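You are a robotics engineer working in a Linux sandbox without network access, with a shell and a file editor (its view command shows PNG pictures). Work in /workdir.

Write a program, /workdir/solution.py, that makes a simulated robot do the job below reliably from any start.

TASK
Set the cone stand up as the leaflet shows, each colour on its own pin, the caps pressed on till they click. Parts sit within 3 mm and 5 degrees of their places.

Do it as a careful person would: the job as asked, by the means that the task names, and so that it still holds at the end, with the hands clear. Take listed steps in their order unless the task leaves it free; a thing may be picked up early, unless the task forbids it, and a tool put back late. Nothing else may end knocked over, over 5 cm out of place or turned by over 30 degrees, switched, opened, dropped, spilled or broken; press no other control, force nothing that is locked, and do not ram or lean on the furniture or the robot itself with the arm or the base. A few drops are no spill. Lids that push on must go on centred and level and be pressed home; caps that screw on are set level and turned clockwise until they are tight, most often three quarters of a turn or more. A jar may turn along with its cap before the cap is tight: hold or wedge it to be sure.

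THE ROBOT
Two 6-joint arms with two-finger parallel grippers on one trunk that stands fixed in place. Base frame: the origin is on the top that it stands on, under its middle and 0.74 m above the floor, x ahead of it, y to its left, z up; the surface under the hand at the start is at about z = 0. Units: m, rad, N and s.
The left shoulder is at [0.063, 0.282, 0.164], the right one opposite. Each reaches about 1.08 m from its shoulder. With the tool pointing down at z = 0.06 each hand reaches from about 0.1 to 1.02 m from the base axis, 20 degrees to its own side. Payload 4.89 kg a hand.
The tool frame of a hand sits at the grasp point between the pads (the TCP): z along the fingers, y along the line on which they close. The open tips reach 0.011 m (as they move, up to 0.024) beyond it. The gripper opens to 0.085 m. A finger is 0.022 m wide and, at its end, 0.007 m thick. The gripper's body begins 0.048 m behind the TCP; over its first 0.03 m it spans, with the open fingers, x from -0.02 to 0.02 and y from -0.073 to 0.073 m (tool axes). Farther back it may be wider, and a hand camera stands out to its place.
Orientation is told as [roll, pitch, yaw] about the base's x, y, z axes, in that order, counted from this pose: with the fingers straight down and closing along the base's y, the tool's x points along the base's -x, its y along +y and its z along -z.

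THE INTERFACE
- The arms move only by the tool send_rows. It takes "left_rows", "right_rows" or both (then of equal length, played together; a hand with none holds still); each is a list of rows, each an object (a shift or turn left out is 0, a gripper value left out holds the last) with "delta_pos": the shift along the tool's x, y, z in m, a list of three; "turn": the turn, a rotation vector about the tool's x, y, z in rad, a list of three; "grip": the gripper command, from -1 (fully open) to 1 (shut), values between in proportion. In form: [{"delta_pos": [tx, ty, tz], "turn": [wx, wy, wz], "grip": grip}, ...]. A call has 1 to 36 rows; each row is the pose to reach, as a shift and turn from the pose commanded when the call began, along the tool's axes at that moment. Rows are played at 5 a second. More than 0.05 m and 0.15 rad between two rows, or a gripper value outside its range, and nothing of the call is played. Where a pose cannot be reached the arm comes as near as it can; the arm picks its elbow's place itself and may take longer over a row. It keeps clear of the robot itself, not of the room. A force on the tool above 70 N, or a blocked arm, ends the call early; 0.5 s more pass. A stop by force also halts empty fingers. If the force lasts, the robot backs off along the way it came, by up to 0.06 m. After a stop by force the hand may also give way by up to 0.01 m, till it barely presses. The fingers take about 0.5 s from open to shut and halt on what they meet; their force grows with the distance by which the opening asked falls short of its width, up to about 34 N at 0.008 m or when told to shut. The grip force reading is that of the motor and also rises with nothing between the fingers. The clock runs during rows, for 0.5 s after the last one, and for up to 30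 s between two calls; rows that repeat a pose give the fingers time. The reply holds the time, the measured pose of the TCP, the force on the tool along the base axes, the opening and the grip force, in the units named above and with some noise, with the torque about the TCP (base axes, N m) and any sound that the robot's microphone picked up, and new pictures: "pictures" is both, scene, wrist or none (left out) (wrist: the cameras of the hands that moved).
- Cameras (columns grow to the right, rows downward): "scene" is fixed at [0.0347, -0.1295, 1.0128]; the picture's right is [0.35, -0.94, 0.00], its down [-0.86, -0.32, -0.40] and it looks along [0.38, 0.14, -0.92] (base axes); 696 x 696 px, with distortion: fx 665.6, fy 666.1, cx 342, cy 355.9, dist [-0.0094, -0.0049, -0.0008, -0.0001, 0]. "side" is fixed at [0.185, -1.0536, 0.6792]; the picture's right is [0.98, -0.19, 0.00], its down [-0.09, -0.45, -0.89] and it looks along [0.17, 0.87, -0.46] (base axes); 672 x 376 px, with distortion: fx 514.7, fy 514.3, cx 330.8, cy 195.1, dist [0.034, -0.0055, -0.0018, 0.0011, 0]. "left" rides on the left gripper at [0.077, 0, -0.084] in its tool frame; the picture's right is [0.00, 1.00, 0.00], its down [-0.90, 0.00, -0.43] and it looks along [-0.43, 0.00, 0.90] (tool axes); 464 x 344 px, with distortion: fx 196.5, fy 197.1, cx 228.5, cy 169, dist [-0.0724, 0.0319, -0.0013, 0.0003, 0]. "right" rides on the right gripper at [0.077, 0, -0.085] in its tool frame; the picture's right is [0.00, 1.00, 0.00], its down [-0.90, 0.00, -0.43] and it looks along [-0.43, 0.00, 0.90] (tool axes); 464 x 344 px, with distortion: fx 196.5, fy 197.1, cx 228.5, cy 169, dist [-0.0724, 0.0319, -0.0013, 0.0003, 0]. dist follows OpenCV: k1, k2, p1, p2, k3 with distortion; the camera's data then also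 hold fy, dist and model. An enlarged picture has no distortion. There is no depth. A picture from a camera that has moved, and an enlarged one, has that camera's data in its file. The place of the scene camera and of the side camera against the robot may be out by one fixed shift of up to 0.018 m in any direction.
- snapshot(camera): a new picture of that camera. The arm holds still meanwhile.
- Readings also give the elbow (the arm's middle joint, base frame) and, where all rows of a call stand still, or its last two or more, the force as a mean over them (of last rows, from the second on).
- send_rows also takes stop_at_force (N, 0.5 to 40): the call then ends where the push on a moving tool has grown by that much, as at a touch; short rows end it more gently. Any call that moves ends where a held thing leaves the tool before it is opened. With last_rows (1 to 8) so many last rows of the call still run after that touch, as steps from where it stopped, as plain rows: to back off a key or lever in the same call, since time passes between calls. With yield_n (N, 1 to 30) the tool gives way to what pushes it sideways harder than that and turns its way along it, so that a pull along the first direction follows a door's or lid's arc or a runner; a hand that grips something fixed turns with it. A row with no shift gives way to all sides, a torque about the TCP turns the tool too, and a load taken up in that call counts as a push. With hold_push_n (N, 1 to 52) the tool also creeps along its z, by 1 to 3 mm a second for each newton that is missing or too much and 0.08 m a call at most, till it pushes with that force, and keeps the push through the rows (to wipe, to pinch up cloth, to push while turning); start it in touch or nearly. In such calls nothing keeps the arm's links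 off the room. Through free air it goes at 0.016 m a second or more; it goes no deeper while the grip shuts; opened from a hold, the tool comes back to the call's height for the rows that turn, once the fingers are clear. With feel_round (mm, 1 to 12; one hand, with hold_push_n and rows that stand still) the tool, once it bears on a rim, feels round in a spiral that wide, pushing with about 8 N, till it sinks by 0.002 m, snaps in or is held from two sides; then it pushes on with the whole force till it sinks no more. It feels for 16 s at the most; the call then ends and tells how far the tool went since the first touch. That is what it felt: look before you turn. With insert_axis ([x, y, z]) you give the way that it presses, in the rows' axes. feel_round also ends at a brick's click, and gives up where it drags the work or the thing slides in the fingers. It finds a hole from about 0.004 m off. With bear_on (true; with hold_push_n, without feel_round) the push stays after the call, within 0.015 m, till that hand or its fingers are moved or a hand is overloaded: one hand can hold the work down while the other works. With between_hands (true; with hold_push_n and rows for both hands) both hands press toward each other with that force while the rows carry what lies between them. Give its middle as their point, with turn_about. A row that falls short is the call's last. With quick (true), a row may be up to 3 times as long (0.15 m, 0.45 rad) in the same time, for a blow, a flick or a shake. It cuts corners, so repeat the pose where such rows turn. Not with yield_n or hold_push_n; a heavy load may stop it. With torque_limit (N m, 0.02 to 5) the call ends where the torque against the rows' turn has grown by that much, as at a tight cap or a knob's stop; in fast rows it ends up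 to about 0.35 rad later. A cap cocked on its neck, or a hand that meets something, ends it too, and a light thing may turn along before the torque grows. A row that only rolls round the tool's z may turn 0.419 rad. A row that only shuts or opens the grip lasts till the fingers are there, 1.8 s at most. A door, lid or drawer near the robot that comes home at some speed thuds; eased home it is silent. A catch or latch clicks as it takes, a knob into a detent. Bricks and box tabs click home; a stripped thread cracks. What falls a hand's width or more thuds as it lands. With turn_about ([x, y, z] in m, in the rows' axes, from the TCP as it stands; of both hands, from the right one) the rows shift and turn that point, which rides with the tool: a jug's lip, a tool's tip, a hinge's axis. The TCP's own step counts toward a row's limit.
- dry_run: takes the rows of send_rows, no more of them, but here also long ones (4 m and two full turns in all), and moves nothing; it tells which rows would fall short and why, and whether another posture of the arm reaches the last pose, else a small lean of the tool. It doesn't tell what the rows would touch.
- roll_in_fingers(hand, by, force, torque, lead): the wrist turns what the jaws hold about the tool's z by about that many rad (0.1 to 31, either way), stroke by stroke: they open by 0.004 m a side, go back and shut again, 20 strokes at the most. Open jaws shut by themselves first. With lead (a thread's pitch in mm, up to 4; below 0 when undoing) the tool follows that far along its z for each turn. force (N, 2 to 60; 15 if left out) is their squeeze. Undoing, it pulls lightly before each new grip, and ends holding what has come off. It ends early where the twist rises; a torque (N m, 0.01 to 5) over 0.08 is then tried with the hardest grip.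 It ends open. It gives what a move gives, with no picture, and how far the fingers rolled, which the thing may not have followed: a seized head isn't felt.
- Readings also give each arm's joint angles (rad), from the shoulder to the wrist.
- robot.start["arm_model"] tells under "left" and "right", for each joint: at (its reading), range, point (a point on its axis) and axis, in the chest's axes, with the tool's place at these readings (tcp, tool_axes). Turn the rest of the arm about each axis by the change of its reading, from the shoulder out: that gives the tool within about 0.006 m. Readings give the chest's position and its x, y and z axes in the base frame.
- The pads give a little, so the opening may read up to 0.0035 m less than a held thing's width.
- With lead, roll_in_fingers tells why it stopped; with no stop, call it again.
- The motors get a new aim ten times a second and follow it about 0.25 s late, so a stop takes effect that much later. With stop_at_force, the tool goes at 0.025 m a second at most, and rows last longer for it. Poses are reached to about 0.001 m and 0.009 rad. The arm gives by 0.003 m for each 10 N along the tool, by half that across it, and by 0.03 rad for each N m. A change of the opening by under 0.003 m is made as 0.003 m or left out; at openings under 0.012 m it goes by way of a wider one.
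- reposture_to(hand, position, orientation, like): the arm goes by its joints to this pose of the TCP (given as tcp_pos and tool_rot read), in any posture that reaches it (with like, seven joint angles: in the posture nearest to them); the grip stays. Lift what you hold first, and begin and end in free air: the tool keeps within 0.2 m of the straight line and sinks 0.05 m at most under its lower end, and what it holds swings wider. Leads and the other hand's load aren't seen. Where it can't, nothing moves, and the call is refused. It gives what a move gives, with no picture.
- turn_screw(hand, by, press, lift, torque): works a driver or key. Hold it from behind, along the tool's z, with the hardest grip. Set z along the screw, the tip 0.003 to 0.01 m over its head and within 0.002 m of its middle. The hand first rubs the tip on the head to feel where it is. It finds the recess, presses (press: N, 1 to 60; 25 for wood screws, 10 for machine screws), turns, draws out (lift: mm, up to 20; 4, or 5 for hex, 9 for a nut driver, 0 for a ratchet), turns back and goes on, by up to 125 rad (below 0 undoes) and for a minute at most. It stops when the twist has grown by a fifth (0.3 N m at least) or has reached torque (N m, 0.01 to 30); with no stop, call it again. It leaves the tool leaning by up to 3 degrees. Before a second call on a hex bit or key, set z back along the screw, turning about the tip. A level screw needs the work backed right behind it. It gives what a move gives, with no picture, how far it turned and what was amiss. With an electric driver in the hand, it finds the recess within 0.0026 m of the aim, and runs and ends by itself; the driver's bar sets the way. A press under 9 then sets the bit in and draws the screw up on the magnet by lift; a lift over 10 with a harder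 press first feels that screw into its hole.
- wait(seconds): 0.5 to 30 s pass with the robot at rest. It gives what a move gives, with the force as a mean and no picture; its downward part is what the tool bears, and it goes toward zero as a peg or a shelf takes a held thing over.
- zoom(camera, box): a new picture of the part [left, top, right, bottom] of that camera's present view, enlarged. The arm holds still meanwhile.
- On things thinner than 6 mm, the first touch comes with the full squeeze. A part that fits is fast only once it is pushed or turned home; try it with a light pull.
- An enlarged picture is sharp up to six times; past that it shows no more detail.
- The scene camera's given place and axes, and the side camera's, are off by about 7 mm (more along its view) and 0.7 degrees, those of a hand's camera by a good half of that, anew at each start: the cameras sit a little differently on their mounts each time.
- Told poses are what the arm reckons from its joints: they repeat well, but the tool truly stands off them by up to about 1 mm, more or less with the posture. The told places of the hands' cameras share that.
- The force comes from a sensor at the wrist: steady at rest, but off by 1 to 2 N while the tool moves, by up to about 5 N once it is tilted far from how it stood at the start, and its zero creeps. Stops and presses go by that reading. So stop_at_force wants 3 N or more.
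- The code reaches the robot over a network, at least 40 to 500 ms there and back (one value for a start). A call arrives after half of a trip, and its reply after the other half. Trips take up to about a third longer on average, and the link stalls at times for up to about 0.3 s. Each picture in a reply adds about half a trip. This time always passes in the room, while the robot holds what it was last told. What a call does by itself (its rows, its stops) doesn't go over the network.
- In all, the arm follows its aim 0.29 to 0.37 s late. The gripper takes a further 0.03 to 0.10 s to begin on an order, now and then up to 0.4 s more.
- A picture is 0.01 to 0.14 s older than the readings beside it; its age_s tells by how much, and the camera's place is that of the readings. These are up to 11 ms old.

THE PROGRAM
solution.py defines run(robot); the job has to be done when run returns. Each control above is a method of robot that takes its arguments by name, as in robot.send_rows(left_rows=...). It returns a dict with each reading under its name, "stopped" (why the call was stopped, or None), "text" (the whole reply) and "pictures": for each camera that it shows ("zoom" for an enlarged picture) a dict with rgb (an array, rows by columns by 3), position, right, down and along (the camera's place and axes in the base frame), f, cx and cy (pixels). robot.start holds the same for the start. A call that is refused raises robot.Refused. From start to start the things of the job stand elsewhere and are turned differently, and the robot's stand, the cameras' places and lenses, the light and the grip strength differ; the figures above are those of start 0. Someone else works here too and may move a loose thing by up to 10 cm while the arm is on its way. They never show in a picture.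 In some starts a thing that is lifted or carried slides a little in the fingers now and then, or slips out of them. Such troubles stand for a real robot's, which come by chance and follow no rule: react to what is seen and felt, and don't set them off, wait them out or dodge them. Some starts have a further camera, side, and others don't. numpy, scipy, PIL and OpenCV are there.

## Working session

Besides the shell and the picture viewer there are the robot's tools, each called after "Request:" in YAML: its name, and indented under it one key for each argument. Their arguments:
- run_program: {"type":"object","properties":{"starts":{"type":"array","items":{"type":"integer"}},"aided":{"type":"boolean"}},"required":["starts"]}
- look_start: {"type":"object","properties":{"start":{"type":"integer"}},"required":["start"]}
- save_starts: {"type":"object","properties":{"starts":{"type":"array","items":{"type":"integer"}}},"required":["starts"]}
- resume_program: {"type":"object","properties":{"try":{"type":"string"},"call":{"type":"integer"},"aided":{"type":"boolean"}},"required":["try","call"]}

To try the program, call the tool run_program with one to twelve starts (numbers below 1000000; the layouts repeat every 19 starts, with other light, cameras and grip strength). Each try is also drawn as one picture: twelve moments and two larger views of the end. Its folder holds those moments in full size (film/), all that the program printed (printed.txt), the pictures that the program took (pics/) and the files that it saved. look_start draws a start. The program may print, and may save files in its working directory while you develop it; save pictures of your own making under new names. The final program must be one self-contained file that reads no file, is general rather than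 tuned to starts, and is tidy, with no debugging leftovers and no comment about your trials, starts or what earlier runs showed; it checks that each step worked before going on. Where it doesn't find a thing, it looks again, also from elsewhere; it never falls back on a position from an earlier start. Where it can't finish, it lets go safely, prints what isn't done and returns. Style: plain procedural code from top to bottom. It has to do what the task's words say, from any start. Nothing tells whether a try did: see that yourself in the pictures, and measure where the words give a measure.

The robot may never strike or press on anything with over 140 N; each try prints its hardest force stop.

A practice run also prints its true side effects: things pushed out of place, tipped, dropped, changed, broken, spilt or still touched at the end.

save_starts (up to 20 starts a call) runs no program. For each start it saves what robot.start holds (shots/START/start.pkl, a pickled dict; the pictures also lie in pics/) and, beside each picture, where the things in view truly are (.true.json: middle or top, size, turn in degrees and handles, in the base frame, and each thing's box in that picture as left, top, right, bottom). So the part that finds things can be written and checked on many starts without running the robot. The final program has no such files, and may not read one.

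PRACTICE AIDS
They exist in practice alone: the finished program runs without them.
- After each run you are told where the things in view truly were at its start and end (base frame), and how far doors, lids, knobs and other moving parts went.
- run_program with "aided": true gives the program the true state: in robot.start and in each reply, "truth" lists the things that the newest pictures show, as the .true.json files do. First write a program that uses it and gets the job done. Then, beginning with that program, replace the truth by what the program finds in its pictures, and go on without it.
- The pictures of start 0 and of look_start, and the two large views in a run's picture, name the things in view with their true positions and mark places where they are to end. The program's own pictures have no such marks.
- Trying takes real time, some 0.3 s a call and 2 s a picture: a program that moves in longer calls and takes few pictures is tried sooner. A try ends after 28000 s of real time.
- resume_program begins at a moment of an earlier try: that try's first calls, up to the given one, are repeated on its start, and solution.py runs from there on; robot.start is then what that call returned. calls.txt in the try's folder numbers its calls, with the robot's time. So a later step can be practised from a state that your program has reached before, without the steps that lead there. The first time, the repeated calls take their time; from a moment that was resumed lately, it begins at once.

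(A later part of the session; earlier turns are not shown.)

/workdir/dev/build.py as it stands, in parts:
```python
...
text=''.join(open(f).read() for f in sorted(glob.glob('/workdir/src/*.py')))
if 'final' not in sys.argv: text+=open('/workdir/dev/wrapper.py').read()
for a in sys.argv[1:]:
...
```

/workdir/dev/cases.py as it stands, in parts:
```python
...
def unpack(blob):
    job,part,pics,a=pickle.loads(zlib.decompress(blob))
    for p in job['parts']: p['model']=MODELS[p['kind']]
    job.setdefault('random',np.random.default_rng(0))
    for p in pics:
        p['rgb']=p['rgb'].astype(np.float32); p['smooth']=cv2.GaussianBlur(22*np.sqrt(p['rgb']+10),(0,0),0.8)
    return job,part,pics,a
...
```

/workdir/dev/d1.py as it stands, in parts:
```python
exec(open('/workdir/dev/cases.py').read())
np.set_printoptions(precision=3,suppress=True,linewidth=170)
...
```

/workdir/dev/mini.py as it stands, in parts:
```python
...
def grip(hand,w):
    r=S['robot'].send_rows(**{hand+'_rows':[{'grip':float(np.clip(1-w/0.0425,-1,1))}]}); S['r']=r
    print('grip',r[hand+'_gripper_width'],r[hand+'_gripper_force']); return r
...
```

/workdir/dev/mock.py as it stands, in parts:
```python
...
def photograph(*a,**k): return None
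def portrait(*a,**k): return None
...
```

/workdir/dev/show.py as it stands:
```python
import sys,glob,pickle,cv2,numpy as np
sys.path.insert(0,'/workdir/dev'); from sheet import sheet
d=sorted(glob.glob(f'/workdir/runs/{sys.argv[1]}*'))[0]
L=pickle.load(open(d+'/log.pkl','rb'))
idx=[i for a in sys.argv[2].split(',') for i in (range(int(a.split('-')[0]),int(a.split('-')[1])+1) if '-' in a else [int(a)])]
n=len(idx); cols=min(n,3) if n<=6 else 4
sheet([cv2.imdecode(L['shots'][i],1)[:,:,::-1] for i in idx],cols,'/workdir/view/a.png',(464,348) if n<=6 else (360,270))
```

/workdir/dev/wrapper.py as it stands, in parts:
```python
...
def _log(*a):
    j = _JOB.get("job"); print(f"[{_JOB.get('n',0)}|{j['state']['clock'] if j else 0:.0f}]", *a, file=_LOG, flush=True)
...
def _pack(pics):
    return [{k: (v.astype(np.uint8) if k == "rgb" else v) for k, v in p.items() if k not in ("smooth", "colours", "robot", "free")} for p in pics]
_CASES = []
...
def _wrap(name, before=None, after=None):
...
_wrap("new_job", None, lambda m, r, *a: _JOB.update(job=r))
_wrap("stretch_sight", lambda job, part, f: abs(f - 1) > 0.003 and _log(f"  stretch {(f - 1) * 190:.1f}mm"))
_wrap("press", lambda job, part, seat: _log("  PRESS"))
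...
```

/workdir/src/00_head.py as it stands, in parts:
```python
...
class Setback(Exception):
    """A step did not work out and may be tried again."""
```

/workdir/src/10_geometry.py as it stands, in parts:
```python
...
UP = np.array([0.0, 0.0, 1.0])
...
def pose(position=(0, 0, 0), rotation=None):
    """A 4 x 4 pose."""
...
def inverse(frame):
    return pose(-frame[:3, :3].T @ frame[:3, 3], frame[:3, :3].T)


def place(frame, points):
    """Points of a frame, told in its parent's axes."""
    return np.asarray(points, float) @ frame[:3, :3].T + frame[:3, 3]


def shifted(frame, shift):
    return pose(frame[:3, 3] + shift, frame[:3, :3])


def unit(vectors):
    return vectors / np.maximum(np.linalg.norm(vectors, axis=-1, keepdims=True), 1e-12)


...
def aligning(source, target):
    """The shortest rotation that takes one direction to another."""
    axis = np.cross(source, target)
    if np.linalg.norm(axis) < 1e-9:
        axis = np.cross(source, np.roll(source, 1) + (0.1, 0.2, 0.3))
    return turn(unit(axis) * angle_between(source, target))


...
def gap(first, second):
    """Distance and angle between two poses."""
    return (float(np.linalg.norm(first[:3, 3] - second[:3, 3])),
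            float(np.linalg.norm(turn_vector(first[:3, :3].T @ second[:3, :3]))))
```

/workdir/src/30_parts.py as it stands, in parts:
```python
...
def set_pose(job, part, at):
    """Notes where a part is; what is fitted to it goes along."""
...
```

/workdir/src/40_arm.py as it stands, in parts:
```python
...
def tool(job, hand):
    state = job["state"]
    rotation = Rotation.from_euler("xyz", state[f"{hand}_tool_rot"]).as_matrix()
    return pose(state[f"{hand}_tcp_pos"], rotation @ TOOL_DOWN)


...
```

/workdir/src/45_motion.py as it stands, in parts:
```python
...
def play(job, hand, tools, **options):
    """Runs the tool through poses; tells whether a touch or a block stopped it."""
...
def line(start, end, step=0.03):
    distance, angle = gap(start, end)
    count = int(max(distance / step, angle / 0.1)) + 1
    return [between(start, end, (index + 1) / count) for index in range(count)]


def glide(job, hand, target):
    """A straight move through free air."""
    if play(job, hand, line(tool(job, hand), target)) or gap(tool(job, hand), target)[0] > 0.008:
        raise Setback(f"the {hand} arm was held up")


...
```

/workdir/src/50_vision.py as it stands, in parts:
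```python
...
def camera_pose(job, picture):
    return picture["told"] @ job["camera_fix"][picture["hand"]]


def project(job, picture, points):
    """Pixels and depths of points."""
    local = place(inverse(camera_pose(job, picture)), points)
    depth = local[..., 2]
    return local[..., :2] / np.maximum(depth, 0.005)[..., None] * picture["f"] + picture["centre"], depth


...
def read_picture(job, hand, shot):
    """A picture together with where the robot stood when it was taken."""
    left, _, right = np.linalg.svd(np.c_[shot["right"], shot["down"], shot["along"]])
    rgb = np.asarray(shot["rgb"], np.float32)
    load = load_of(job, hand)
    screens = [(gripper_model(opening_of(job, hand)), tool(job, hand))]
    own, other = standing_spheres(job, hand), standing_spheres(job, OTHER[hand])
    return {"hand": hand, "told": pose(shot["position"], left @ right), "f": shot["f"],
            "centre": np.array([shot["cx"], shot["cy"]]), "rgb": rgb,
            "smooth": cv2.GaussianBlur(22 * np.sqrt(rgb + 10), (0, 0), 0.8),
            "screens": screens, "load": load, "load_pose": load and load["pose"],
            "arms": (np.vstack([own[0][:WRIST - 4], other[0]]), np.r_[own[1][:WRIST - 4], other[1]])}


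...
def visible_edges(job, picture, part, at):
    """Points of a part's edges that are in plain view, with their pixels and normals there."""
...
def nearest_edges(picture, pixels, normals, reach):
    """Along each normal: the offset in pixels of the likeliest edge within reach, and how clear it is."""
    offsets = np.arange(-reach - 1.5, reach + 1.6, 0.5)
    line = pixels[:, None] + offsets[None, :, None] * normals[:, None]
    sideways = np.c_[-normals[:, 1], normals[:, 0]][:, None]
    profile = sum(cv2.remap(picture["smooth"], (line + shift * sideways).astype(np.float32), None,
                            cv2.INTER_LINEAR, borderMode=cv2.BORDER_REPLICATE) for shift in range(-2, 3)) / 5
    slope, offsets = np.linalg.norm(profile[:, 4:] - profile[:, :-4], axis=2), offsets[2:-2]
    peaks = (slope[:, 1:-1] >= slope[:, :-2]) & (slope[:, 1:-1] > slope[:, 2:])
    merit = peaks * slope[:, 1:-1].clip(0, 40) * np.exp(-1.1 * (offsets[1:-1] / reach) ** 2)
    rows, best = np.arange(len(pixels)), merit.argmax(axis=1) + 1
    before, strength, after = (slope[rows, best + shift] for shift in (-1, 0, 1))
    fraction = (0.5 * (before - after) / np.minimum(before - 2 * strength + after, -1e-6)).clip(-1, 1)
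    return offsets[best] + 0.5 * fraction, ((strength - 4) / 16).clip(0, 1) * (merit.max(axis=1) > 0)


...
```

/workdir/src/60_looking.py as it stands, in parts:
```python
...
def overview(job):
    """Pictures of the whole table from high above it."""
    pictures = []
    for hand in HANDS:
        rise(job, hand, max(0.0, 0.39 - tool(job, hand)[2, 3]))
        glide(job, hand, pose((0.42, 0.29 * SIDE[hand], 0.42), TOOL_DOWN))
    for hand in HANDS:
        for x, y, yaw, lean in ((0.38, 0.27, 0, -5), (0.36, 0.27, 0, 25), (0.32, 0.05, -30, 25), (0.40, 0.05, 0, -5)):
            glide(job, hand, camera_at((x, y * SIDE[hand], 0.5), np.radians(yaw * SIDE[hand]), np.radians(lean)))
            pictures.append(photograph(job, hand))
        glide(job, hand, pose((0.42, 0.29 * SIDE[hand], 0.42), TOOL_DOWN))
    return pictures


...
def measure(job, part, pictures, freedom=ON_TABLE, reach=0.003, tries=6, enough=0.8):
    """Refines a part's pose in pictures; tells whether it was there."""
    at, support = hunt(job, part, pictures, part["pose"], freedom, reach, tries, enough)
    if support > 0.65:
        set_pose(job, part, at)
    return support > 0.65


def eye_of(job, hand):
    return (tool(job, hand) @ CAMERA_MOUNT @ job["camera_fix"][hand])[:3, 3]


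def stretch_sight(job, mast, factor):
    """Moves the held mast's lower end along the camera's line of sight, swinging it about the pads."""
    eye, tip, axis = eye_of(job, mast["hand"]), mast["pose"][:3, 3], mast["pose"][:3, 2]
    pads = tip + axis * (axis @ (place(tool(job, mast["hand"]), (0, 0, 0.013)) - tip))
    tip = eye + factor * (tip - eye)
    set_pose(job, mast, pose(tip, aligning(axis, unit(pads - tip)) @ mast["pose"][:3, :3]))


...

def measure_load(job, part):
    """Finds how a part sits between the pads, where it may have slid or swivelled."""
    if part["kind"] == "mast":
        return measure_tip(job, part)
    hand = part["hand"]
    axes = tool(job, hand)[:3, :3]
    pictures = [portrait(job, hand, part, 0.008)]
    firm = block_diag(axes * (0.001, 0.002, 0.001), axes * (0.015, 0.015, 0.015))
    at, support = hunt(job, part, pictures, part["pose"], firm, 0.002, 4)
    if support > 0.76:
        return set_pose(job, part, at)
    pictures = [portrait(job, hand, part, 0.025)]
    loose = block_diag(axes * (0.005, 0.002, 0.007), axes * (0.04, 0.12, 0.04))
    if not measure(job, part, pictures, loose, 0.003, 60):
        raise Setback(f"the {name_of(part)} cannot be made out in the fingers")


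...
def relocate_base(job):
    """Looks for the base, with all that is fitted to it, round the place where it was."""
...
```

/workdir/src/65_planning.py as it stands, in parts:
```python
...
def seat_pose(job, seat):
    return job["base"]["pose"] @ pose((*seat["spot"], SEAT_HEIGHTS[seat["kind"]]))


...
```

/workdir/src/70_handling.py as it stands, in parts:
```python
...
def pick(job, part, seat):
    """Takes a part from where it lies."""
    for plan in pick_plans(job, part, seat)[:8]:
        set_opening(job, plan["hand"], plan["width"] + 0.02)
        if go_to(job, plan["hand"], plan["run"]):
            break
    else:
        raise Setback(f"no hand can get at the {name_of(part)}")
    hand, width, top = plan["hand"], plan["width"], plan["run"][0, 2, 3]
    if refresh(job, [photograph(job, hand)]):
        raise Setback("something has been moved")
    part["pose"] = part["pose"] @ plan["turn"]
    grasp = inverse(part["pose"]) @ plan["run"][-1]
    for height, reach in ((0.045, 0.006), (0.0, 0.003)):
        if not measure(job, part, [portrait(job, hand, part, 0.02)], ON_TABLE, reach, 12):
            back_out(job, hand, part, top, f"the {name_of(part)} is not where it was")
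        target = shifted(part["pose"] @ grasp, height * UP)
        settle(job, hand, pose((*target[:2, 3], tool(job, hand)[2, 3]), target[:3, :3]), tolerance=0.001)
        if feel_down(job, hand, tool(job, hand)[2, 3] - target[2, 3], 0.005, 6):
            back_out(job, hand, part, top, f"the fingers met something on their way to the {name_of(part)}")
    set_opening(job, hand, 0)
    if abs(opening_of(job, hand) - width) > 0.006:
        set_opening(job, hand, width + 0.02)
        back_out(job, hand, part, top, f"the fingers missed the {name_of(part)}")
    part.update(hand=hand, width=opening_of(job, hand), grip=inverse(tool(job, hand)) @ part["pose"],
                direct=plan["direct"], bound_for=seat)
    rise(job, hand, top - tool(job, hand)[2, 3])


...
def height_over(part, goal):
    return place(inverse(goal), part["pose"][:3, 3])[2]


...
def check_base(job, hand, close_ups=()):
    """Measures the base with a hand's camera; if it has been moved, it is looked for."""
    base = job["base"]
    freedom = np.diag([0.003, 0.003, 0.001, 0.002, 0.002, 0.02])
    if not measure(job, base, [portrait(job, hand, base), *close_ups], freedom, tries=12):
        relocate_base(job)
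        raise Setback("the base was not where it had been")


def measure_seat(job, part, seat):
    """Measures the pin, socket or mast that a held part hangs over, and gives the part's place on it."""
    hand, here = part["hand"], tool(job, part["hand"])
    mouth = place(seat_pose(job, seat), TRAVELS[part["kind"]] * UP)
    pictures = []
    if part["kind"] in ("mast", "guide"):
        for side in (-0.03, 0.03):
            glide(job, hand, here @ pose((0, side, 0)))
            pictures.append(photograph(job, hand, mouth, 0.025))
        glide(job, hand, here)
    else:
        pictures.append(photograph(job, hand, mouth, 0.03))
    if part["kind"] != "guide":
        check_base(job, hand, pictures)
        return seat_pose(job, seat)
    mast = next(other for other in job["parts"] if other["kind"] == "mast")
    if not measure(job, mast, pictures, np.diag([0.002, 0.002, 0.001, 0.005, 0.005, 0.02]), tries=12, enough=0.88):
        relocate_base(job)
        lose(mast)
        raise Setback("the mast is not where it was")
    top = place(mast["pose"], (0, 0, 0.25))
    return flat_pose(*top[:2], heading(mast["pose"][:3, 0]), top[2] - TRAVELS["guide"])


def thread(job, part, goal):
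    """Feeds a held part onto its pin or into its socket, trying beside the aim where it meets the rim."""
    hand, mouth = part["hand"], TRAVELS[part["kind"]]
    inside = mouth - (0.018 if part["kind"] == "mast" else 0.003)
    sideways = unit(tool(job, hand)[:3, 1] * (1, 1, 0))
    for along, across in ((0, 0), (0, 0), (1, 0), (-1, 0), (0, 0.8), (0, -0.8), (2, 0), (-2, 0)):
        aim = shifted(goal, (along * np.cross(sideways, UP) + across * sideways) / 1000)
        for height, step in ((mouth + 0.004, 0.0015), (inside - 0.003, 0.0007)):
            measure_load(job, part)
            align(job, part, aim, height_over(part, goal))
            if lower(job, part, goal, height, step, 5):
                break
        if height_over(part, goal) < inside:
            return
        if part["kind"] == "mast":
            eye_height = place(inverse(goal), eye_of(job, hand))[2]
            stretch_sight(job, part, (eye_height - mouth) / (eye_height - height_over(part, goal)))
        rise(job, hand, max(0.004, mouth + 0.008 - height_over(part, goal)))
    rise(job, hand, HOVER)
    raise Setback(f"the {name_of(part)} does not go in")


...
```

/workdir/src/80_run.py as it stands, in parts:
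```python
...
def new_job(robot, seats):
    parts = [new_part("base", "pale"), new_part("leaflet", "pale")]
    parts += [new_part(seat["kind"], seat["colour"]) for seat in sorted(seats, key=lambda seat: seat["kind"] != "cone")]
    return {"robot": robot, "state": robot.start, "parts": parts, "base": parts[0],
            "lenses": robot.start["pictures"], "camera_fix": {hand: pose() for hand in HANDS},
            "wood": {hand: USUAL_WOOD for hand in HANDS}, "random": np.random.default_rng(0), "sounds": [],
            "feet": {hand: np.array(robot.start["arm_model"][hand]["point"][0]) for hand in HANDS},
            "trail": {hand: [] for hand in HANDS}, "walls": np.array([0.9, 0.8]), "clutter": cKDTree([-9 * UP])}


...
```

```bash
cd /workdir && awk '/FILL mast/{f=1} f' runs/014_start55/dev.log | grep -v "plans\|no hand" | cut -c1-150 | head -120
```

```text
[526|746] FILL mast pale [ 0. 44.] real 341s
[534|758]   m#98 mast 1.00/1 [ 0.4  1.1 -0. ] [0 0 0] 
[537|763]   m#99 mast 1.00/1 [ 0.5 -0.3 -0. ] [ 0  0 -1] 
[542|769]   m#100 mast* 0.97/1 [ 2.1  1.6 15.2] [ -7 -75   6] 
[542|769]   stretch -12.0mm
[547|780]   m#101 mast* 0.87/31 [-11.   -0.6   6.8] [   1 -101   -1] 
[547|780]   stretch -4.3mm
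[547|780] SETBACK in insert the mast has slid in the fingers
[548|780]   m#102 mast* 0.75/31 [ 0.4 -0.1 -0.1] [ 7  3 -6] 
[551|784]   m#103 mast* 0.99/7 [13.7  0.6  1.9] [-5 75  5] 
[551|784]   stretch -3.1mm
[551|784] SETBACK in insert the mast has slid in the fingers
[552|784]   m#104 mast* 1.00/1 [0.5 0.2 4.1] [ -1 -20   2] 
[552|784]   stretch -3.4mm
[555|786]   m#105 mast* 0.88/31 [-11.7  -0.4   6.6] [   5 -104   -5] 
[555|786]   stretch -4.0mm
[555|786] SETBACK in insert the mast has slid in the fingers
[556|786]   m#106 mast* 0.84/31 [13.4  0.2  2.1] [-1 73  3] 
[556|786]   stretch -3.2mm
[559|789]   m#107 mast* 0.89/31 [0.3 0.1 3.6] [  2 -18   0] 
[559|789]   stretch -3.0mm
[560|789]   m#108 base 1.00/1 [-0.8  0.6  0.2] [ 0  0 -1] 
[571|799]   m#109 base 0.88/1 [ 0.   0.3 -1.5] [0 1 0] 
[572|799]   m#112 mast* 0.84/31 [ 2.1  0.2 11.1] [ -2 -49   2] 
[572|799]   stretch -9.0mm
[578|810]   down 22.8 stop=False F=[0.9, 1.3, 0.6] B[ 0.3 44.4 62.2]
[579|810]   m#113 mast* 0.83/31 [-9.8 -0.8  4.9] [ -2 -84   1] 
[579|810]   stretch -2.8mm
[585|818]   down 31.0 stop=True F=[0.9, 1.2, 2.0] B[-0.1 44.  65.5]
[585|818]   stretch 7.3mm
[587|819]   m#114 mast* 0.86/31 [ 4.4  0.3 -3.9] [ 2 47 -2] 
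[587|819]   stretch 2.7mm
[593|826]   down 0.9 stop=False F=[1.4, 1.0, 0.3] B[ 0.6 44.3 62.8]
[594|826]   m#115 mast* 0.85/31 [ 0.1  0.2 -0.1] [-3  1  2] 
[600|836]   down 26.2 stop=True F=[0.9, 1.6, 2.1] B[ 0.5 44.2 55.5]
[600|836]   stretch -2.3mm
[602|837]   m#116 mast* 0.83/31 [-1.3  0.1  0.7] [ -4 -12   3] 
[608|844]   down 4.9 stop=False F=[0.8, 1.5, 1.1] B[-1.2 43.7 61.6]
[609|844]   m#117 mast* 0.86/31 [-0.6  0.1  0.4] [-1 -5  1] 
[612|850]   down 25.0 stop=True F=[1.2, 1.7, 2.0] B[-1.  44.1 59. ]
[612|850]   stretch 0.9mm
[614|851]   m#118 mast* 0.87/31 [ 0.1 -0.6 -0.1] [ 2  1 -2] 
[620|858]   down 4.1 stop=False F=[1.0, 0.8, 0.9] B[ 0.5 43.5 62.3]
[621|858]   m#119 mast* 0.83/31 [-0.2  0.2 -0.1] [ 0 -1  0] 
[627|866]   down 25.1 stop=True F=[0.9, 1.1, 1.8] B[ 1.3 43.4 58.4]
[629|868]   m#120 mast* 0.86/31 [ 1.  -0.2 -0.6] [ 1  9 -1] 
[635|875]   down 3.7 stop=False F=[1.2, 0.7, 1.1] B[ 0.2 42.9 62. ]
[636|875]   m#121 mast* 0.84/31 [ 1.2  0.4 -0.5] [ 1 10  2] 
[642|884]   down 24.3 stop=True F=[1.1, 1.6, 2.3] B[ 0.1 43.3 56.6]
[642|884]   stretch -1.3mm
[644|885]   m#122 mast* 0.79/31 [-3.4  0.5  1.8] [ -4 -30   3] 
[644|885]   stretch -1.1mm
[650|892]   down 6.4 stop=False F=[0.9, 1.1, 0.7] B[-0.4 45.3 61.9]
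[651|892]   m#123 mast* 0.78/31 [ 0.2 -0.6 -0.3] [ 3  3 -2] 
[657|900]   down 24.2 stop=True F=[1.0, 1.7, 2.2] B[ 0.  45.  59.9]
[657|900]   stretch 1.8mm
[659|902]   m#124 mast* 0.85/31 [ 1.1 -0.4 -0.6] [ 2 11 -1] 
[665|909]   down 3.9 stop=False F=[1.3, 1.6, 1.1] B[-1.7 44.2 62.3]
[666|909]   m#125 mast* 0.82/31 [ 1.7  0.2 -1. ] [-1 16  1] 
[666|909]   stretch 0.6mm
[672|918]   down 24.6 stop=True F=[1.0, 1.5, 2.0] B[-0.8 44.2 56.1]
[672|918]   stretch -1.8mm
[674|919]   m#126 mast* 0.79/31 [-0.7 -0.1  0.5] [ 7 -7 -5] 
[680|926]   down 4.6 stop=False F=[0.8, 1.3, 1.2] B[ 1.7 43.3 61.9]
[681|926]   m#127 mast* 0.82/31 [-0.4 -0.1  0.2] [-1 -4  1] 
[687|934]   down 25.7 stop=True F=[1.8, 1.4, 1.8] B[ 2.5 44.5 59. ]
[687|934]   stretch 0.9mm
[689|936] SETBACK in insert the mast does not go in
[690|936]   m#128 mast* 0.86/31 [ 7.9 -0.3  5.4] [ 0 22  0] 
[690|936]   stretch -5.1mm
[694|940]   m#129 mast* 0.91/31 [-0.5  0.7 -2.5] [ 1 10  0] 
[694|940]   stretch 2.0mm
[695|940]   m#130 base 1.00/1 [0.2 0.1 0.5] [0 0 2] 
[706|950]   m#131 base 0.88/1 [-0.1 -0.3 -0.2] [ 0  1 -3] 
[707|950]   m#134 mast* 0.90/31 [-4.4 -0.3  2.2] [ -3 -38   3] 
[707|950]   stretch -1.2mm
[713|960]   down 23.4 stop=False F=[1.2, 0.9, 1.0] B[ 0.1 44.  61.8]
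[714|960]   m#135 mast* 0.88/31 [-2.4 -0.3  1.2] [  0 -21   0] 
[714|960]   stretch -0.7mm
[720|970]   down 26.5 stop=True F=[0.9, 1.6, 2.2] B[ 0.1 43.5 57.8]
[722|971]   m#136 mast* 0.82/31 [ 0.6  0.2 -0.4] [0 6 0] 
[725|975]   down 3.5 stop=False F=[1.5, 1.1, 1.0] B[ 0.  44.1 62.3]
[726|975]   m#137 mast* 0.89/31 [-0.   0.4  0. ] [-4  0  3] 
[732|984]   down 25.7 stop=True F=[1.4, 1.1, 2.3] B[-0.1 43.5 57.7]
[734|985]   m#138 mast* 0.80/31 [-1.  -0.3  0.6] [-3 -9  2] 
[740|992]   down 4.0 stop=False F=[1.1, 0.9, 1.0] B[-0.8 43.8 62.5]
[741|992]   m#139 mast* 0.88/31 [ 0.7 -0.1 -0.3] [ 3  6 -3] 
[747|1001]   down 25.2 stop=True F=[1.0, 1.1, 2.0] B[-0.4 43.9 58.2]
[749|1002]   m#140 mast* 0.81/31 [-0.  -0.1  0. ] [ 4  0 -3] 
[755|1009]   down 4.0 stop=False F=[0.9, 1.0, 0.8] B[ 1.5 44.1 62. ]
[756|1009]   m#141 mast* 0.82/31 [ 0.6  0.2 -0.5] [ 1  6 -1] 
[762|1018]   down 24.3 stop=True F=[0.9, 1.6, 2.0] B[ 0.6 44.1 57.7]
[764|1019]   m#142 mast* 0.84/31 [ 0.  -0.3 -0. ] [-1  1  1] 
[770|1026]   down 4.8 stop=False F=[1.4, 1.7, 0.9] B[-0.1 42.8 61.6]
[771|1026]   m#143 mast* 0.81/31 [ 0.5  0.5 -0.3] [1 5 0] 
[777|1035]   down 24.2 stop=True F=[0.9, 1.8, 1.9] B[-0.1 43.1 57.6]
[779|1036]   m#144 mast* 0.83/31 [-2.6  0.   1.3] [ -2 -23   2] 
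[779|1036]   stretch -0.8mm
[785|1043]   down 5.4 stop=False F=[0.8, 0.9, 1.3] B[ 0.3 45.5 62.2]
[786|1043]   m#145 mast* 0.72/31 [ 0.4 -0.5 -0.3] [ 4  4 -3] 
[792|1052]   down 25.8 stop=True F=[1.1, 1.8, 1.9] B[-0.3 44.3 58.8]
[792|1052]   stretch 0.8mm
[794|1053]   m#146 mast* 0.84/31 [ 1.1  0.5 -0.8] [-1 11  1] 
[800|1060]   down 3.7 stop=False F=[1.7, 1.4, 1.1] B[-2.4 44.  61.7]
[801|1060]   m#147 mast* 0.73/31 [ 0.3 -0.7 -0.2] [ 2  3 -1] 
[807|1069]   down 24.6 stop=True F=[1.7, 1.6, 2.5] B[-2.  43.1 57.2]
[807|1069]   stretch -0.8mm
[809|1070]   m#148 mast* 0.82/31 [-1.8  0.4  1. ] [ -4 -16   3] 
[809|1070]   stretch -0.6mm
[815|1077]   down 5.0 stop=False F=[1.6, 0.7, 1.0] B[ 2.4 43.9 61.7]
[816|1077]   m#149 mast* 0.80/31 [-0.2  0.7  0.1] [-6 -1  4] 
[822|1085]   down 24.2 stop=True F=[1.7, 1.2, 2.0] B[ 1.9 44.3 59.6]
[822|1085]   stretch 1.5mm
[824|1087] SETBACK in insert the mast does not go in
[825|1087]   m#150 mast* 0.94/11 [ 9.1 -0.6  3.4] [ 9 41 -8] 
[825|1087]   stretch -3.7mm
[829|1090]   m#151 mast* 0.95/1 [-0.5  0.6 -2.6] [-2 11  3] 
[829|1090]   stretch 2.1mm
[830|1090]   m#152 base 1.00/1 [-0.   0.2  0.4] [0 0 3] 
[841|1099]   m#153 base 0.79/13 [ 0.1 -0.2  0.2] [ 0  1 -3] 
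```

```bash
cd /workdir && awk '/FILL mast/{f=1} f' runs/014_start56/dev.log | cut -c1-150 | head -40;  awk '/FILL mast/{f=1} f' runs/014_start53/dev.log | cut -c1-150 | head -24
```

```text
[563|787] FILL mast pale [ 0. 44.] real 368s
[563|787]   plans [248.9 102.2   6. ] ['2.60 right 45 True']
[571|800]   m#107 mast 0.99/1 [ 1.9  0.4 -0. ] [ 0  0 -3] 
[574|804]   m#108 mast 1.00/1 [ 0.5  0.1 -0.1] [0 0 0] 
[579|811]   m#109 mast* 1.00/1 [0.4 0.9 2.7] [  2 -13  -2] 
[579|811]   stretch -2.2mm
[581|811]   reply stopped in row 4 (right hand): the held thing left the tool; the commanded pose is now the thud [-1.4, -2.2, 1.2] [0.2508, 0.0482, 0
[581|813]   LOSE mast [251.1 102.4 209.3]
[581|813] SETBACK in play the mast slipped out of the right hand
[590|827]   search #110 mast [252.3 104.4   6. ] up 0.00
[599|836]   search #112 mast [253.  102.7   7. ] up 0.05
[599|836]   plans [253.  102.7   7. ] ['3.15 right 48 True']
[607|853]   m#115 mast 1.00/1 [ 2.1 -3.  -0.1] [ 0  0 -7] 
[610|858]   m#116 mast 1.00/1 [-0.4 -1.7 -0.1] [0 0 2] 
[614|863]   reply stopped in row 4 (right hand): the held thing left the tool; the commanded pose is now the None [-1.2, -2.3, 1.7] [0.2546, 0.0632, 0
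[614|864]   LOSE mast [254.2  97.9 106.3]
[614|864] SETBACK in play the mast slipped out of the right hand
[624|880]   search #117 mast [275.8  86.1   6. ] up -0.00
[635|900]   search #119 mast [275.5  85.9   6.1] up 0.00
[635|900]   plans [275.5  85.9   6.1] []
[635|900] SETBACK in pick no hand can get at the mast
[635|900]   plans [275.5  85.9   6.1] []
[635|900] SETBACK in pick no hand can get at the mast
[635|900]   plans [275.5  85.9   6.1] []
[635|900] SETBACK in pick no hand can get at the mast
[635|900]   plans [275.5  85.9   6.1] []
[635|900] SETBACK in pick no hand can get at the mast
[635|900]   plans [275.5  85.9   6.1] []
[635|900] SETBACK in pick no hand can get at the mast
[635|900]   plans [275.5  85.9   6.1] []
[635|900] SETBACK in pick no hand can get at the mast
[635|900]   plans [275.5  85.9   6.1] []
[635|900] SETBACK in pick no hand can get at the mast
[635|900]   plans [275.5  85.9   6.1] []
[635|900] SETBACK in pick no hand can get at the mast
[635|900]   plans [275.5  85.9   6.1] []
[635|900] SETBACK in pick no hand can get at the mast
[635|900]   plans [275.5  85.9   6.1] []
[635|900] SETBACK in pick no hand can get at the mast
[635|900]   plans [275.5  85.9   6.1] []
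[511|710] FILL mast pale [ 0. 44.] real 337s
[511|710]   plans [247.4  92.1   6. ] ['1.05 right 55 True']
[518|720]   m#95 mast 1.00/1 [2.1 2.6 0.1] [ 0  0 -5] 
[521|725]   m#96 mast 1.00/1 [ 0.3 -0.5  0. ] [0 0 1] 
[525|730]   reply stopped in row 4 (right hand): the held thing left the tool; the commanded pose is now the None [-0.7, 0.1, 0.4] [0.2495, 0.0735, 0.
[525|732]   LOSE mast [249.2  94.2 103. ]
[525|732] SETBACK in play the mast slipped out of the right hand
[540|750]   search #97 mast [254.5  89.6   6. ] up -0.00
[547|759]   search #99 mast [254.8  87.2   7.3] up 0.07
[547|759]   plans [254.8  87.2   7.3] ['0.86 right 41 True']
[556|775]   m#102 mast 0.99/1 [-0.1 -0.1 -0.1] [ 0  0 -5] 
[559|780]   m#103 mast 1.00/1 [-0.3 -1.4 -0.2] [ 0  0 -1] 
[564|786]   m#104 mast* 1.00/1 [ 1.  -1.1  3.1] [  1 -11  -1] 
[564|786]   stretch -2.8mm
[565|786] DRY left hand would fall short: row 11 (row 11: the arm would meet the other arm; short by 0.008 m and 0.017 rad; no clear posture reaches t
[566|786] DRY left hand would fall short: row 13 (row 13: the arm would meet the other arm; short by 0.009 m and 0.017 rad; no clear posture reaches t
[566|786]   no route left [275.  110.6 432.9]
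[573|800]   m#105 mast* 0.90/31 [ 0.1  1.7 -9.5] [-3 55  3] 
[573|800]   stretch 9.1mm
[574|800]   m#106 base 1.00/1 [ 2.2 -0.2  0.4] [ 0 -1 -3] 
[585|810]   m#107 base 0.73/13 [-0.1  0.2  0.3] [-1 -1  0] 
[586|810]   m#110 mast* 1.00/1 [ -0.5   0.3 -14.5] [-2 80  2] 
[586|810]   stretch 14.3mm
[592|822]   down 20.7 stop=False F=[0.6, -0.7, -0.1] B[-0.1 44.3 61.8]
```

```bash
cd /workdir && python3 dev/show.py 014_start55 100,101,103,112,113,115; awk '/FILL mast/{f=1} f' runs/014_start55/dev.log | grep -v "no hand" | cut -c1-170 | tail -n +121 | grep -v "stretch\|mast\*" | uniq -f1 | head -40
```

```text
[841|1099]   m#153 base 0.79/13 [ 0.1 -0.2  0.2] [ 0  1 -3] 
[848|1111]   down 20.9 stop=False F=[1.4, 1.0, 1.3] B[ 0.8 43.9 62.1]
[855|1121]   down 27.5 stop=True F=[1.7, 0.9, 2.3] B[-0.2 43.3 55.1]
[863|1130]   down 6.1 stop=False F=[1.5, 0.7, 1.4] B[-0.3 44.3 61.9]
[870|1138]   down 25.7 stop=True F=[1.1, 1.2, 1.9] B[-0.  43.7 60.4]
[878|1146]   down 3.2 stop=False F=[1.3, 1.1, 1.0] B[-1.3 45.  61.9]
[885|1155]   down 24.5 stop=True F=[2.1, 0.6, 2.9] B[-0.8 44.  56.3]
[893|1164]   down 4.1 stop=False F=[1.1, 1.5, 0.8] B[ 1.4 43.6 62.2]
[900|1172]   down 25.1 stop=True F=[1.6, 1.3, 2.3] B[ 1.6 43.7 59.4]
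[908|1180]   down 3.5 stop=False F=[1.3, 0.9, 0.9] B[-0.5 43.4 61.2]
[915|1189]   down 24.7 stop=True F=[1.1, 1.2, 2.5] B[-0.8 43.7 56.9]
[923|1197]   down 4.8 stop=False F=[1.2, 1.0, 1.0] B[-0.5 44.4 62.2]
[930|1206]   down 25.9 stop=True F=[1.5, 1.0, 1.9] B[ 0.4 44.4 58.7]
[938|1214]   down 3.8 stop=False F=[1.8, 1.3, 1.0] B[-2.3 43.4 61.8]
[945|1223]   down 24.8 stop=True F=[1.0, 0.9, 2.4] B[-3.2 43.7 56.9]
[953|1231]   down 5.3 stop=False F=[1.6, 1.0, 0.9] B[ 2.  44.7 62.4]
[960|1240]   down 25.4 stop=True F=[1.7, 0.9, 1.8] B[ 1.4 43.4 59.6]
[962|1242] SETBACK in insert the mast does not go in
[968|1244]   m#174 base 1.00/1 [ 0.1 -0.   0.3] [0 0 3] 
[979|1254]   m#175 base 0.88/1 [-0.2 -0.3 -0.1] [ 0  0 -3] 
[986|1264]   down 21.8 stop=False F=[2.0, 1.1, 1.0] B[-0.3 43.7 62. ]
[994|1282]   down 35.4 stop=False F=[1.4, -0.6, 1.8] B[ 0.6 43.6 37.2]
[995|1283]   down 13.2 stop=False F=[1.5, -0.9, 2.1] B[ 1.2 43.3 23.9]
[996|1286]   down 14.9 stop=True F=[1.6, -0.4, 2.2] B[ 0.4 43.8 20. ]
[999|1288]   m#180 mast 0.37/13 [ 0.4  0.2 -0.1] [  1 -13  13] B[-0.2 44.4 17.9]
[999|1288]   LOSE mast [403.2 -18.6 142. ]
[1000|1288]   m#181 base 0.76/13 [ 0.4 -0.1  0.3] [ 0 -1 -2] 
[1009|1303]   search #182 mast [418.9  57.4   8.9] up -0.04
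[1023|1327]   search #184 mast [419.4  46.9   9. ] up -0.04
[1023|1327]   plans [419.4  46.9   9. ] []
[1027|1337] END real 620s
```

View /workdir/view/a.png

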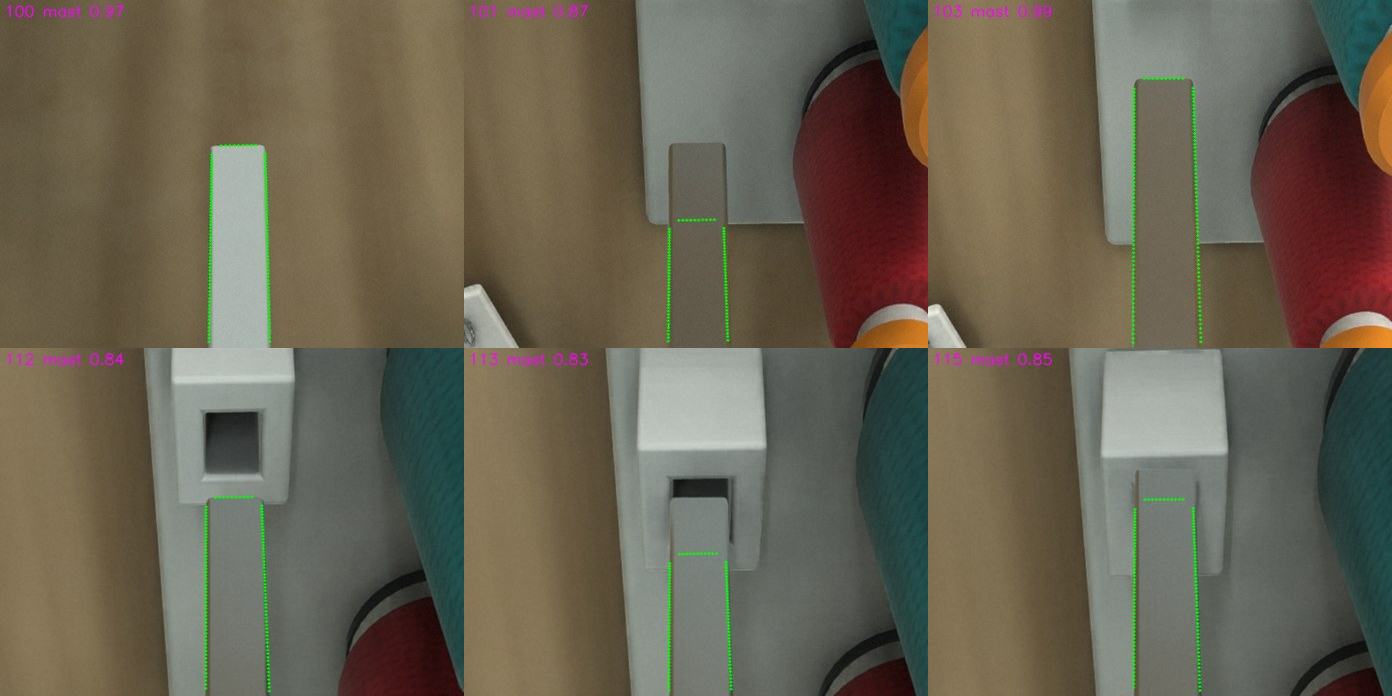

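```bash
cd /workdir && for d in runs/0{04,05,06,07,08,09,10,11,12,14}_*; do f=$d/dev.log; [ -f $f ] && grep -H -B1 "slipped out" $f | grep LOSE | sed 's/runs.//; s/.dev.log//' | cut -c1-90; done; ls -d runs/0{04,05,06,07,08,09,10,11,12,14}_* | wc -l; python3 dev/show.py 014_start55 182-185 
```

```text
011_start4-[152|267]   LOSE guide [406.2 235.8 357. ]
012_start39-[201|273]   LOSE holder [479.6   1.9 120.3]
014_start53-[525|732]   LOSE mast [249.2  94.2 103. ]
014_start56-[184|257]   LOSE holder [341.  352.7 293.2]
014_start56-[306|446]   LOSE teal cone [183.9 186.8 150. ]
014_start56-[581|813]   LOSE mast [251.1 102.4 209.3]
014_start56-[614|864]   LOSE mast [254.2  97.9 106.3]
39
```

View /workdir/view/a.png

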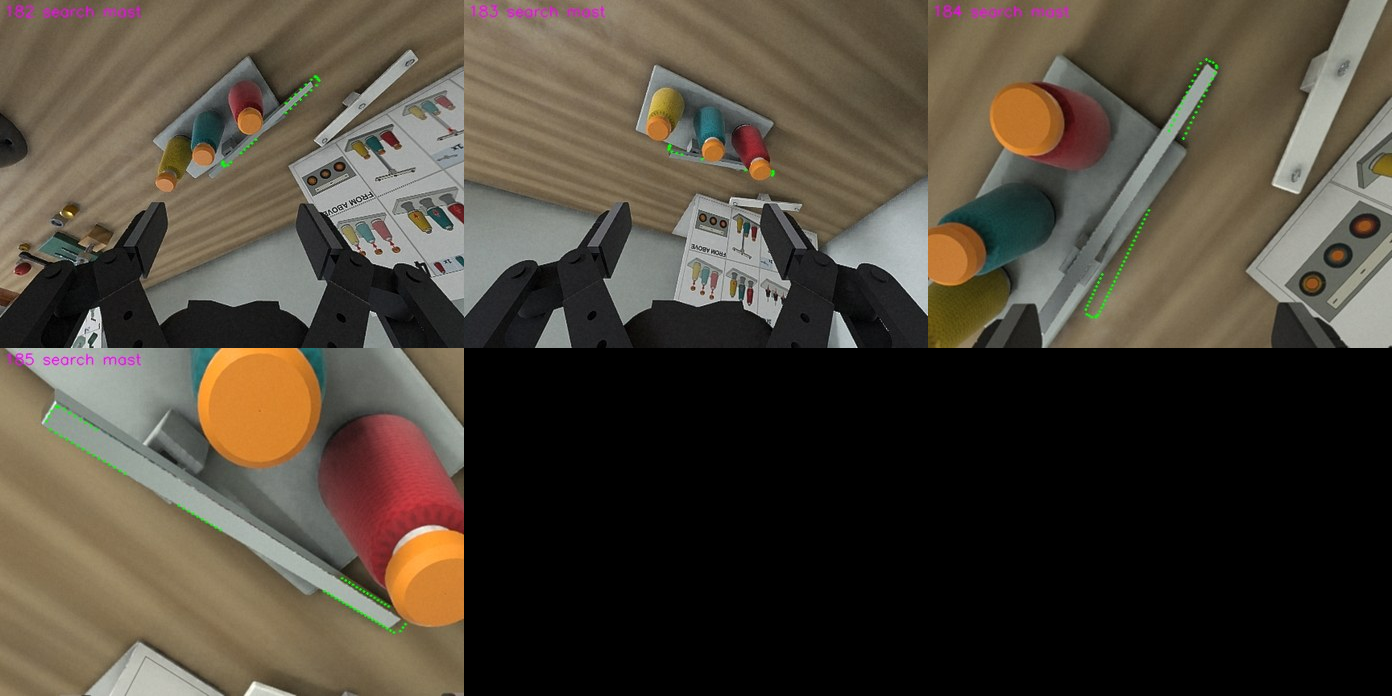

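```bash
cd /workdir && cp -r src src_014 && python3 - <<'EOF'
import re
def sub(f, a, b):
    t=open(f).read(); assert t.count(a)==1, (f, a[:50], t.count(a)); open(f,'w').write(t.replace(a,b))
V='src/50_vision.py'; L='src/60_looking.py'; H='src/70_handling.py'
sub(V,'''"smooth": cv2.GaussianBlur(22 * np.sqrt(rgb + 10), (0, 0), 0.8),''','''"layers": [cv2.GaussianBlur(22 * np.sqrt(rgb + 10), (0, 0), 0.8)],''')
sub(V,'''    """Along each normal: the offset in pixels of the likeliest edge within reach, and how clear it is."""
''','''    """Along each normal: the offset in pixels of the likeliest edge within reach, and how clear it is.

    In a picture of several layers, an edge has to show in most of them.
    """
''')
sub(V,'''    profile = sum(cv2.remap(picture["smooth"], (line + shift * sideways).astype(np.float32), None,
                            cv2.INTER_LINEAR, borderMode=cv2.BORDER_REPLICATE) for shift in range(-2, 3)) / 5
    slope, offsets = np.linalg.norm(profile[:, 4:] - profile[:, :-4], axis=2), offsets[2:-2]
''','''    profiles = np.array([sum(cv2.remap(layer, (line + shift * sideways).astype(np.float32), None, cv2.INTER_LINEAR,
                                       borderMode=cv2.BORDER_REPLICATE) for shift in range(-2, 3)) / 5
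                         for layer in picture["layers"]])
    slopes, offsets = np.linalg.norm(profiles[:, :, 4:] - profiles[:, :, :-4], axis=3), offsets[2:-2]
    slope = np.sort(slopes, axis=0)[len(slopes) // 2]
''')
t=open(L).read()
a=t.index('def stretch_sight'); b=t.index('def measure_load')
t=t[:a]+'''def swing_tip(job, mast, tip):
    """Notes that the held mast runs from between the pads to a point."""
    old, axis = mast["pose"][:3, 3], mast["pose"][:3, 2]
    pads = old + axis * (axis @ (place(tool(job, mast["hand"]), (0, 0, 0.013)) - old))
    set_pose(job, mast, pose(tip, aligning(axis, unit(pads - tip)) @ mast["pose"][:3, :3]))


def measure_tip(job, mast):
    """Finds in which direction the held mast's lower end is seen; its distance is only told by touch.

    The hand moves between three pictures, so that only the mast's own edges stay in place.
    """
    hand, here, layers = mast["hand"], tool(job, mast["hand"]), []
    for height in (0.036, 0.018, 0.0):
        play(job, hand, line(tool(job, hand), shifted(here, height * UP)))
        picture = photograph(job, hand, mast["pose"][:3, 3], 0.04)
        layers += picture["layers"]
    picture["layers"] = layers
    camera, along = camera_pose(job, picture), mast["pose"][:3, 2]
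    axes = np.c_[np.cross(here[:3, 1], along), here[:3, 1], along]
    freedom = block_diag(axes * (0, 0.0015, 0), axes * (0.015, 0.004, 0.01))
    measure(job, mast, [picture], freedom, tries=12)
    _, pixels, normals = visible_edges(job, picture, mast, mast["pose"])
    ends, depths = project(job, picture, place(mast["pose"], [(0, 0, 0), (0, 0, 0.01)]))
    lengthwise = unit(ends[1] - ends[0])
    pixels = pixels[np.abs(normals @ lengthwise) > 0.8]
    if len(pixels):
        offsets, clarity = nearest_edges(picture, pixels, np.tile(lengthwise, (len(pixels), 1)), 150)
        offset = np.median(offsets)
        if np.mean((np.abs(offsets - offset) < 3) & (clarity > 0)) > 0.5:
            shift = camera[:3, :2] @ lengthwise * offset * depths[0] / picture["f"]
            swing_tip(job, mast, mast["pose"][:3, 3] + shift)
            if measure(job, mast, [picture], freedom, 0.001):
                return
    raise Setback("the mast cannot be made out in the fingers")


'''+t[b:]
open(L,'w').write(t)
sub(H,'''            eye_height = place(inverse(goal), eye_of(job, hand))[2]
            stretch_sight(job, part, (eye_height - mouth) / (eye_height - height_over(part, goal)))
''','''            sight = part["pose"][:3, 3] - eye_of(job, hand)
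            swing_tip(job, part, part["pose"][:3, 3] + sight * (mouth - height_over(part, goal)) / sight[2])
''')
sub(H,'''        for height, step in ((mouth + 0.004, 0.0015), (inside - 0.003, 0.0007)):
            measure_load(job, part)
''','''        measure_load(job, part)
        for height, step in ((mouth + 0.004, 0.0015), (inside - 0.003, 0.0007)):
''')
sub(H,'''    if part["kind"] in ("mast", "guide"):
        for side in (-0.03, 0.03):
            glide(job, hand, here @ pose((0, side, 0)))
            pictures.append(photograph(job, hand, mouth, 0.025))
        glide(job, hand, here)
    else:
        pictures.append(photograph(job, hand, mouth, 0.03))
    if part["kind"] != "guide":
        check_base(job, hand, pictures)
        return seat_pose(job, seat)
''','''    for side in (-0.03, 0.03):
        glide(job, hand, here @ pose((0, side, 0)))
        pictures.append(photograph(job, hand, mouth, 0.025))
    glide(job, hand, here)
''')
sub(H,'''    pictures = []
    for side''','''    if part["kind"] != "guide":
        check_base(job, hand, [photograph(job, hand, mouth, 0.03)])
        return seat_pose(job, seat)
    pictures = []
    for side''')
sub(H,'''    """Measures the base with a hand's camera; if it has been moved, it is looked for."""
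    base = job["base"]
    freedom = np.diag([0.003, 0.003, 0.001, 0.002, 0.002, 0.02])
    if not measure(job, base, [portrait(job, hand, base), *close_ups], freedom, tries=12):
        relocate_base(job)
        raise Setback("the base was not where it had been")
''','''    """Measures the base with a hand's camera; failing that, a free hand looks for it, once for each grip."""
    base, before = job["base"], job["base"]["pose"]
    freedom = np.diag([0.003, 0.003, 0.001, 0.002, 0.002, 0.02])
    if not measure(job, base, [portrait(job, hand, base), *close_ups], freedom, tries=12) and not job["base_confirmed"]:
        relocate_base(job)
        job["base_confirmed"] = gap(before, base["pose"])[0] < 0.003
        raise Setback("the base had to be looked for")
''')
sub(H,'''                direct=plan["direct"], bound_for=seat)
''','''                direct=plan["direct"], bound_for=seat)
    job["base_confirmed"] = False
''')
sub('src/80_run.py','''"base": parts[0],
''','''"base": parts[0], "base_confirmed": False,
''')
sub('dev/wrapper.py','''_wrap("stretch_sight", lambda job, part, f: abs(f - 1) > 0.003 and _log(f"  stretch {(f - 1) * 190:.1f}mm"))''',
 '''_wrap("swing_tip", lambda job, part, tip: _log("  swing", (tip - part["pose"][:3, 3]) * 1e3))''')
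sub('dev/wrapper.py','''{k: (v.astype(np.uint8) if k == "rgb" else v) for k, v in p.items() if k not in ("smooth", "colours", "robot", "free")}''',
 '''{k: (v.astype(np.uint8) if k == "rgb" else [x.astype(np.float16) for x in v] if k == "layers" else v) for k, v in p.items() if k not in ("colours", "robot", "free") and (k != "layers" or len(v) > 1)}''')
sub('dev/cases.py','''p['smooth']=cv2.GaussianBlur(22*np.sqrt(p['rgb']+10),(0,0),0.8)''','''p['layers']=[x.astype(np.float32) for x in p['layers']] if 'layers' in p else [cv2.GaussianBlur(22*np.sqrt(p['rgb']+10),(0,0),0.8)]''')
EOF
grep -n "smooth" dev/*.py src/*.py | cut -c1-120; cat dev/load.py; sed -n 1,200p dev/mock.py | cut -c1-200; python3 dev/show.py 013_start49 134-139
```

```text
src/45_motion.py:16:    """Rows through a run of poses; their turns go on smoothly past half a revolution."""
import glob,sys,pickle,time
sys.path.insert(0,'/workdir/dev')
for _f in sorted(glob.glob('/workdir/src/*.py')): exec(compile(open(_f).read(),_f,'exec'))
from data import *
from sheet import sheet
"""Kinematic mock: real planner, stubbed vision. usage: mock.py layouts..."""
exec(open('/workdir/dev/load.py').read())
np.set_printoptions(precision=3,suppress=True,linewidth=160)
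S=surveys(); BY={s%19:s for s in S}
import os
def world(s):
    f=f'/workdir/dev/cache/world{s}.pkl'
    if os.path.exists(f): return pickle.load(open(f,'rb'))
    lens=pickle.load(open('/workdir/shots/0/start.pkl','rb'))
    class R: start=lens
    job=new_job(R,leaflet_steps()); pics=[]
    for z in S[BY[s]][0][1:]:
        job['state']=z['reading']; pics.append(read_picture(job,z['cam'],z))
    find_walls(job,pics); job['base']['pose']=search(job,job['base'],pics); calibrate(job,pics); take_stock(job,pics)
    for p in job['parts']:
        if p['pose'] is None:
            print('missing',name_of(p)); c=next(t for t in truth(s) if p['colour'] in t['name'])['centre']; p['pose']=flat_pose(*c[:2])
    D=job['clutter'].data; D=D[(D[:,2]<0.14)&(D[:,1]<-0.4)]
    w=([p['pose'] for p in job['parts']],job['walls'],D); os.makedirs('/workdir/dev/cache',exist_ok=True); pickle.dump(w,open(f,'wb')); return w
class Mock:
    class Refused(Exception): pass
    def __init__(s,layout):
        s.start=pickle.load(open(f'/workdir/shots/{layout}/start.pkl','rb')); s.st={k:v for k,v in s.start.items() if k!='pictures'}; s.st['text']='x'; s.st['stopped']=None; s.rows=0; s.calls=0; s.lea
        for h in HANDS: s.put(h,pose((0.42,0.29*SIDE[h],0.42),TOOL_DOWN))
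        s.start.update(s.st)
    def put(s,h,T): s.st[h+'_tcp_pos']=T[:3,3].tolist(); s.st[h+'_tool_rot']=Rotation.from_matrix(T[:3,:3]@TOOL_DOWN).as_euler('xyz').tolist()
    def dry_run(s,**k): return {'text':'ok'}
    def send_rows(s,left_rows=None,right_rows=None,**k):
        h='left' if left_rows else 'right'; rows=left_rows or right_rows; T0=T=tool({'state':s.st},h); s.rows+=len(rows); s.calls+=1; assert len(rows)<=36
        for r in rows:
            N=T0@pose(r.get('delta_pos',(0,0,0)),turn(r.get('turn',(0,0,0)))); d,a=gap(T,N); assert d<0.05 and a<0.15,(d,a)
            if 'grip' in r: s.st[h+'_gripper_width']=(1-r['grip'])*0.0425 if r['grip']<1 else s.st[h+'_gripper_width']-0.02
            T=N
            p=load_of(s.job,h)
            if 'stop_at_force' in k and p and s.seat and (T@p['grip'])[2,3]<seat_pose(s.job,s.seat)[2,3] and np.linalg.norm((T@p['grip']-seat_pose(s.job,s.seat))[:2,3])<0.01: s.put(h,T); return dict(s
        s.put(h,T); s.st['text']='x'*(s.calls%50); return dict(s.st)
def photograph(*a,**k): return None
def portrait(*a,**k): return None
def measure(*a,**k): return True
def refresh(*a): return False
def measure_load(*a): pass
_calibrate=calibrate
def calibrate(job,pics):
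    if pics and pics[0] is not None: _calibrate(job,pics)
def setup(layout):
    r=Mock(layout); seats=leaflet_steps(); job=r.job=new_job(r,seats)
    poses,job['walls'],D=world(layout); job['clutter']=cKDTree(np.vstack([D,-9*UP]))
    for p,at in zip(job['parts'],poses): p['pose']=at
    return r,job,seats
_advance=advance
def advance(job,seat): job['robot'].seat=seat; _advance(job,seat)
_travel=travel; FAILS=[]
def travel(job,hand,goal,*a):
    ok=_travel(job,hand,goal,*a)
    if not ok: FAILS.append((hand,goal[:3,3].round(2).tolist()))
    return ok
if __name__=='__main__':
  for layout in [int(a) for a in sys.argv[1:]]:
    r,job,seats=setup(layout); t0=time.time(); FAILS.clear(); r.seat=None
    try:
        look_from(job,"right",np.array([0.36,-0.5,0]),(0,0.5,-0.5),(10,20),0.52) or print('no side look')
        for h in HANDS: calibrate_closely(job,h)
        assemble(job,seats)
    except Setback as e: print('NOT DONE',e)
    print(layout,'calls',r.calls,'rows',r.rows,f'{time.time()-t0:.0f}s','failed routes',FAILS,flush=True)
```

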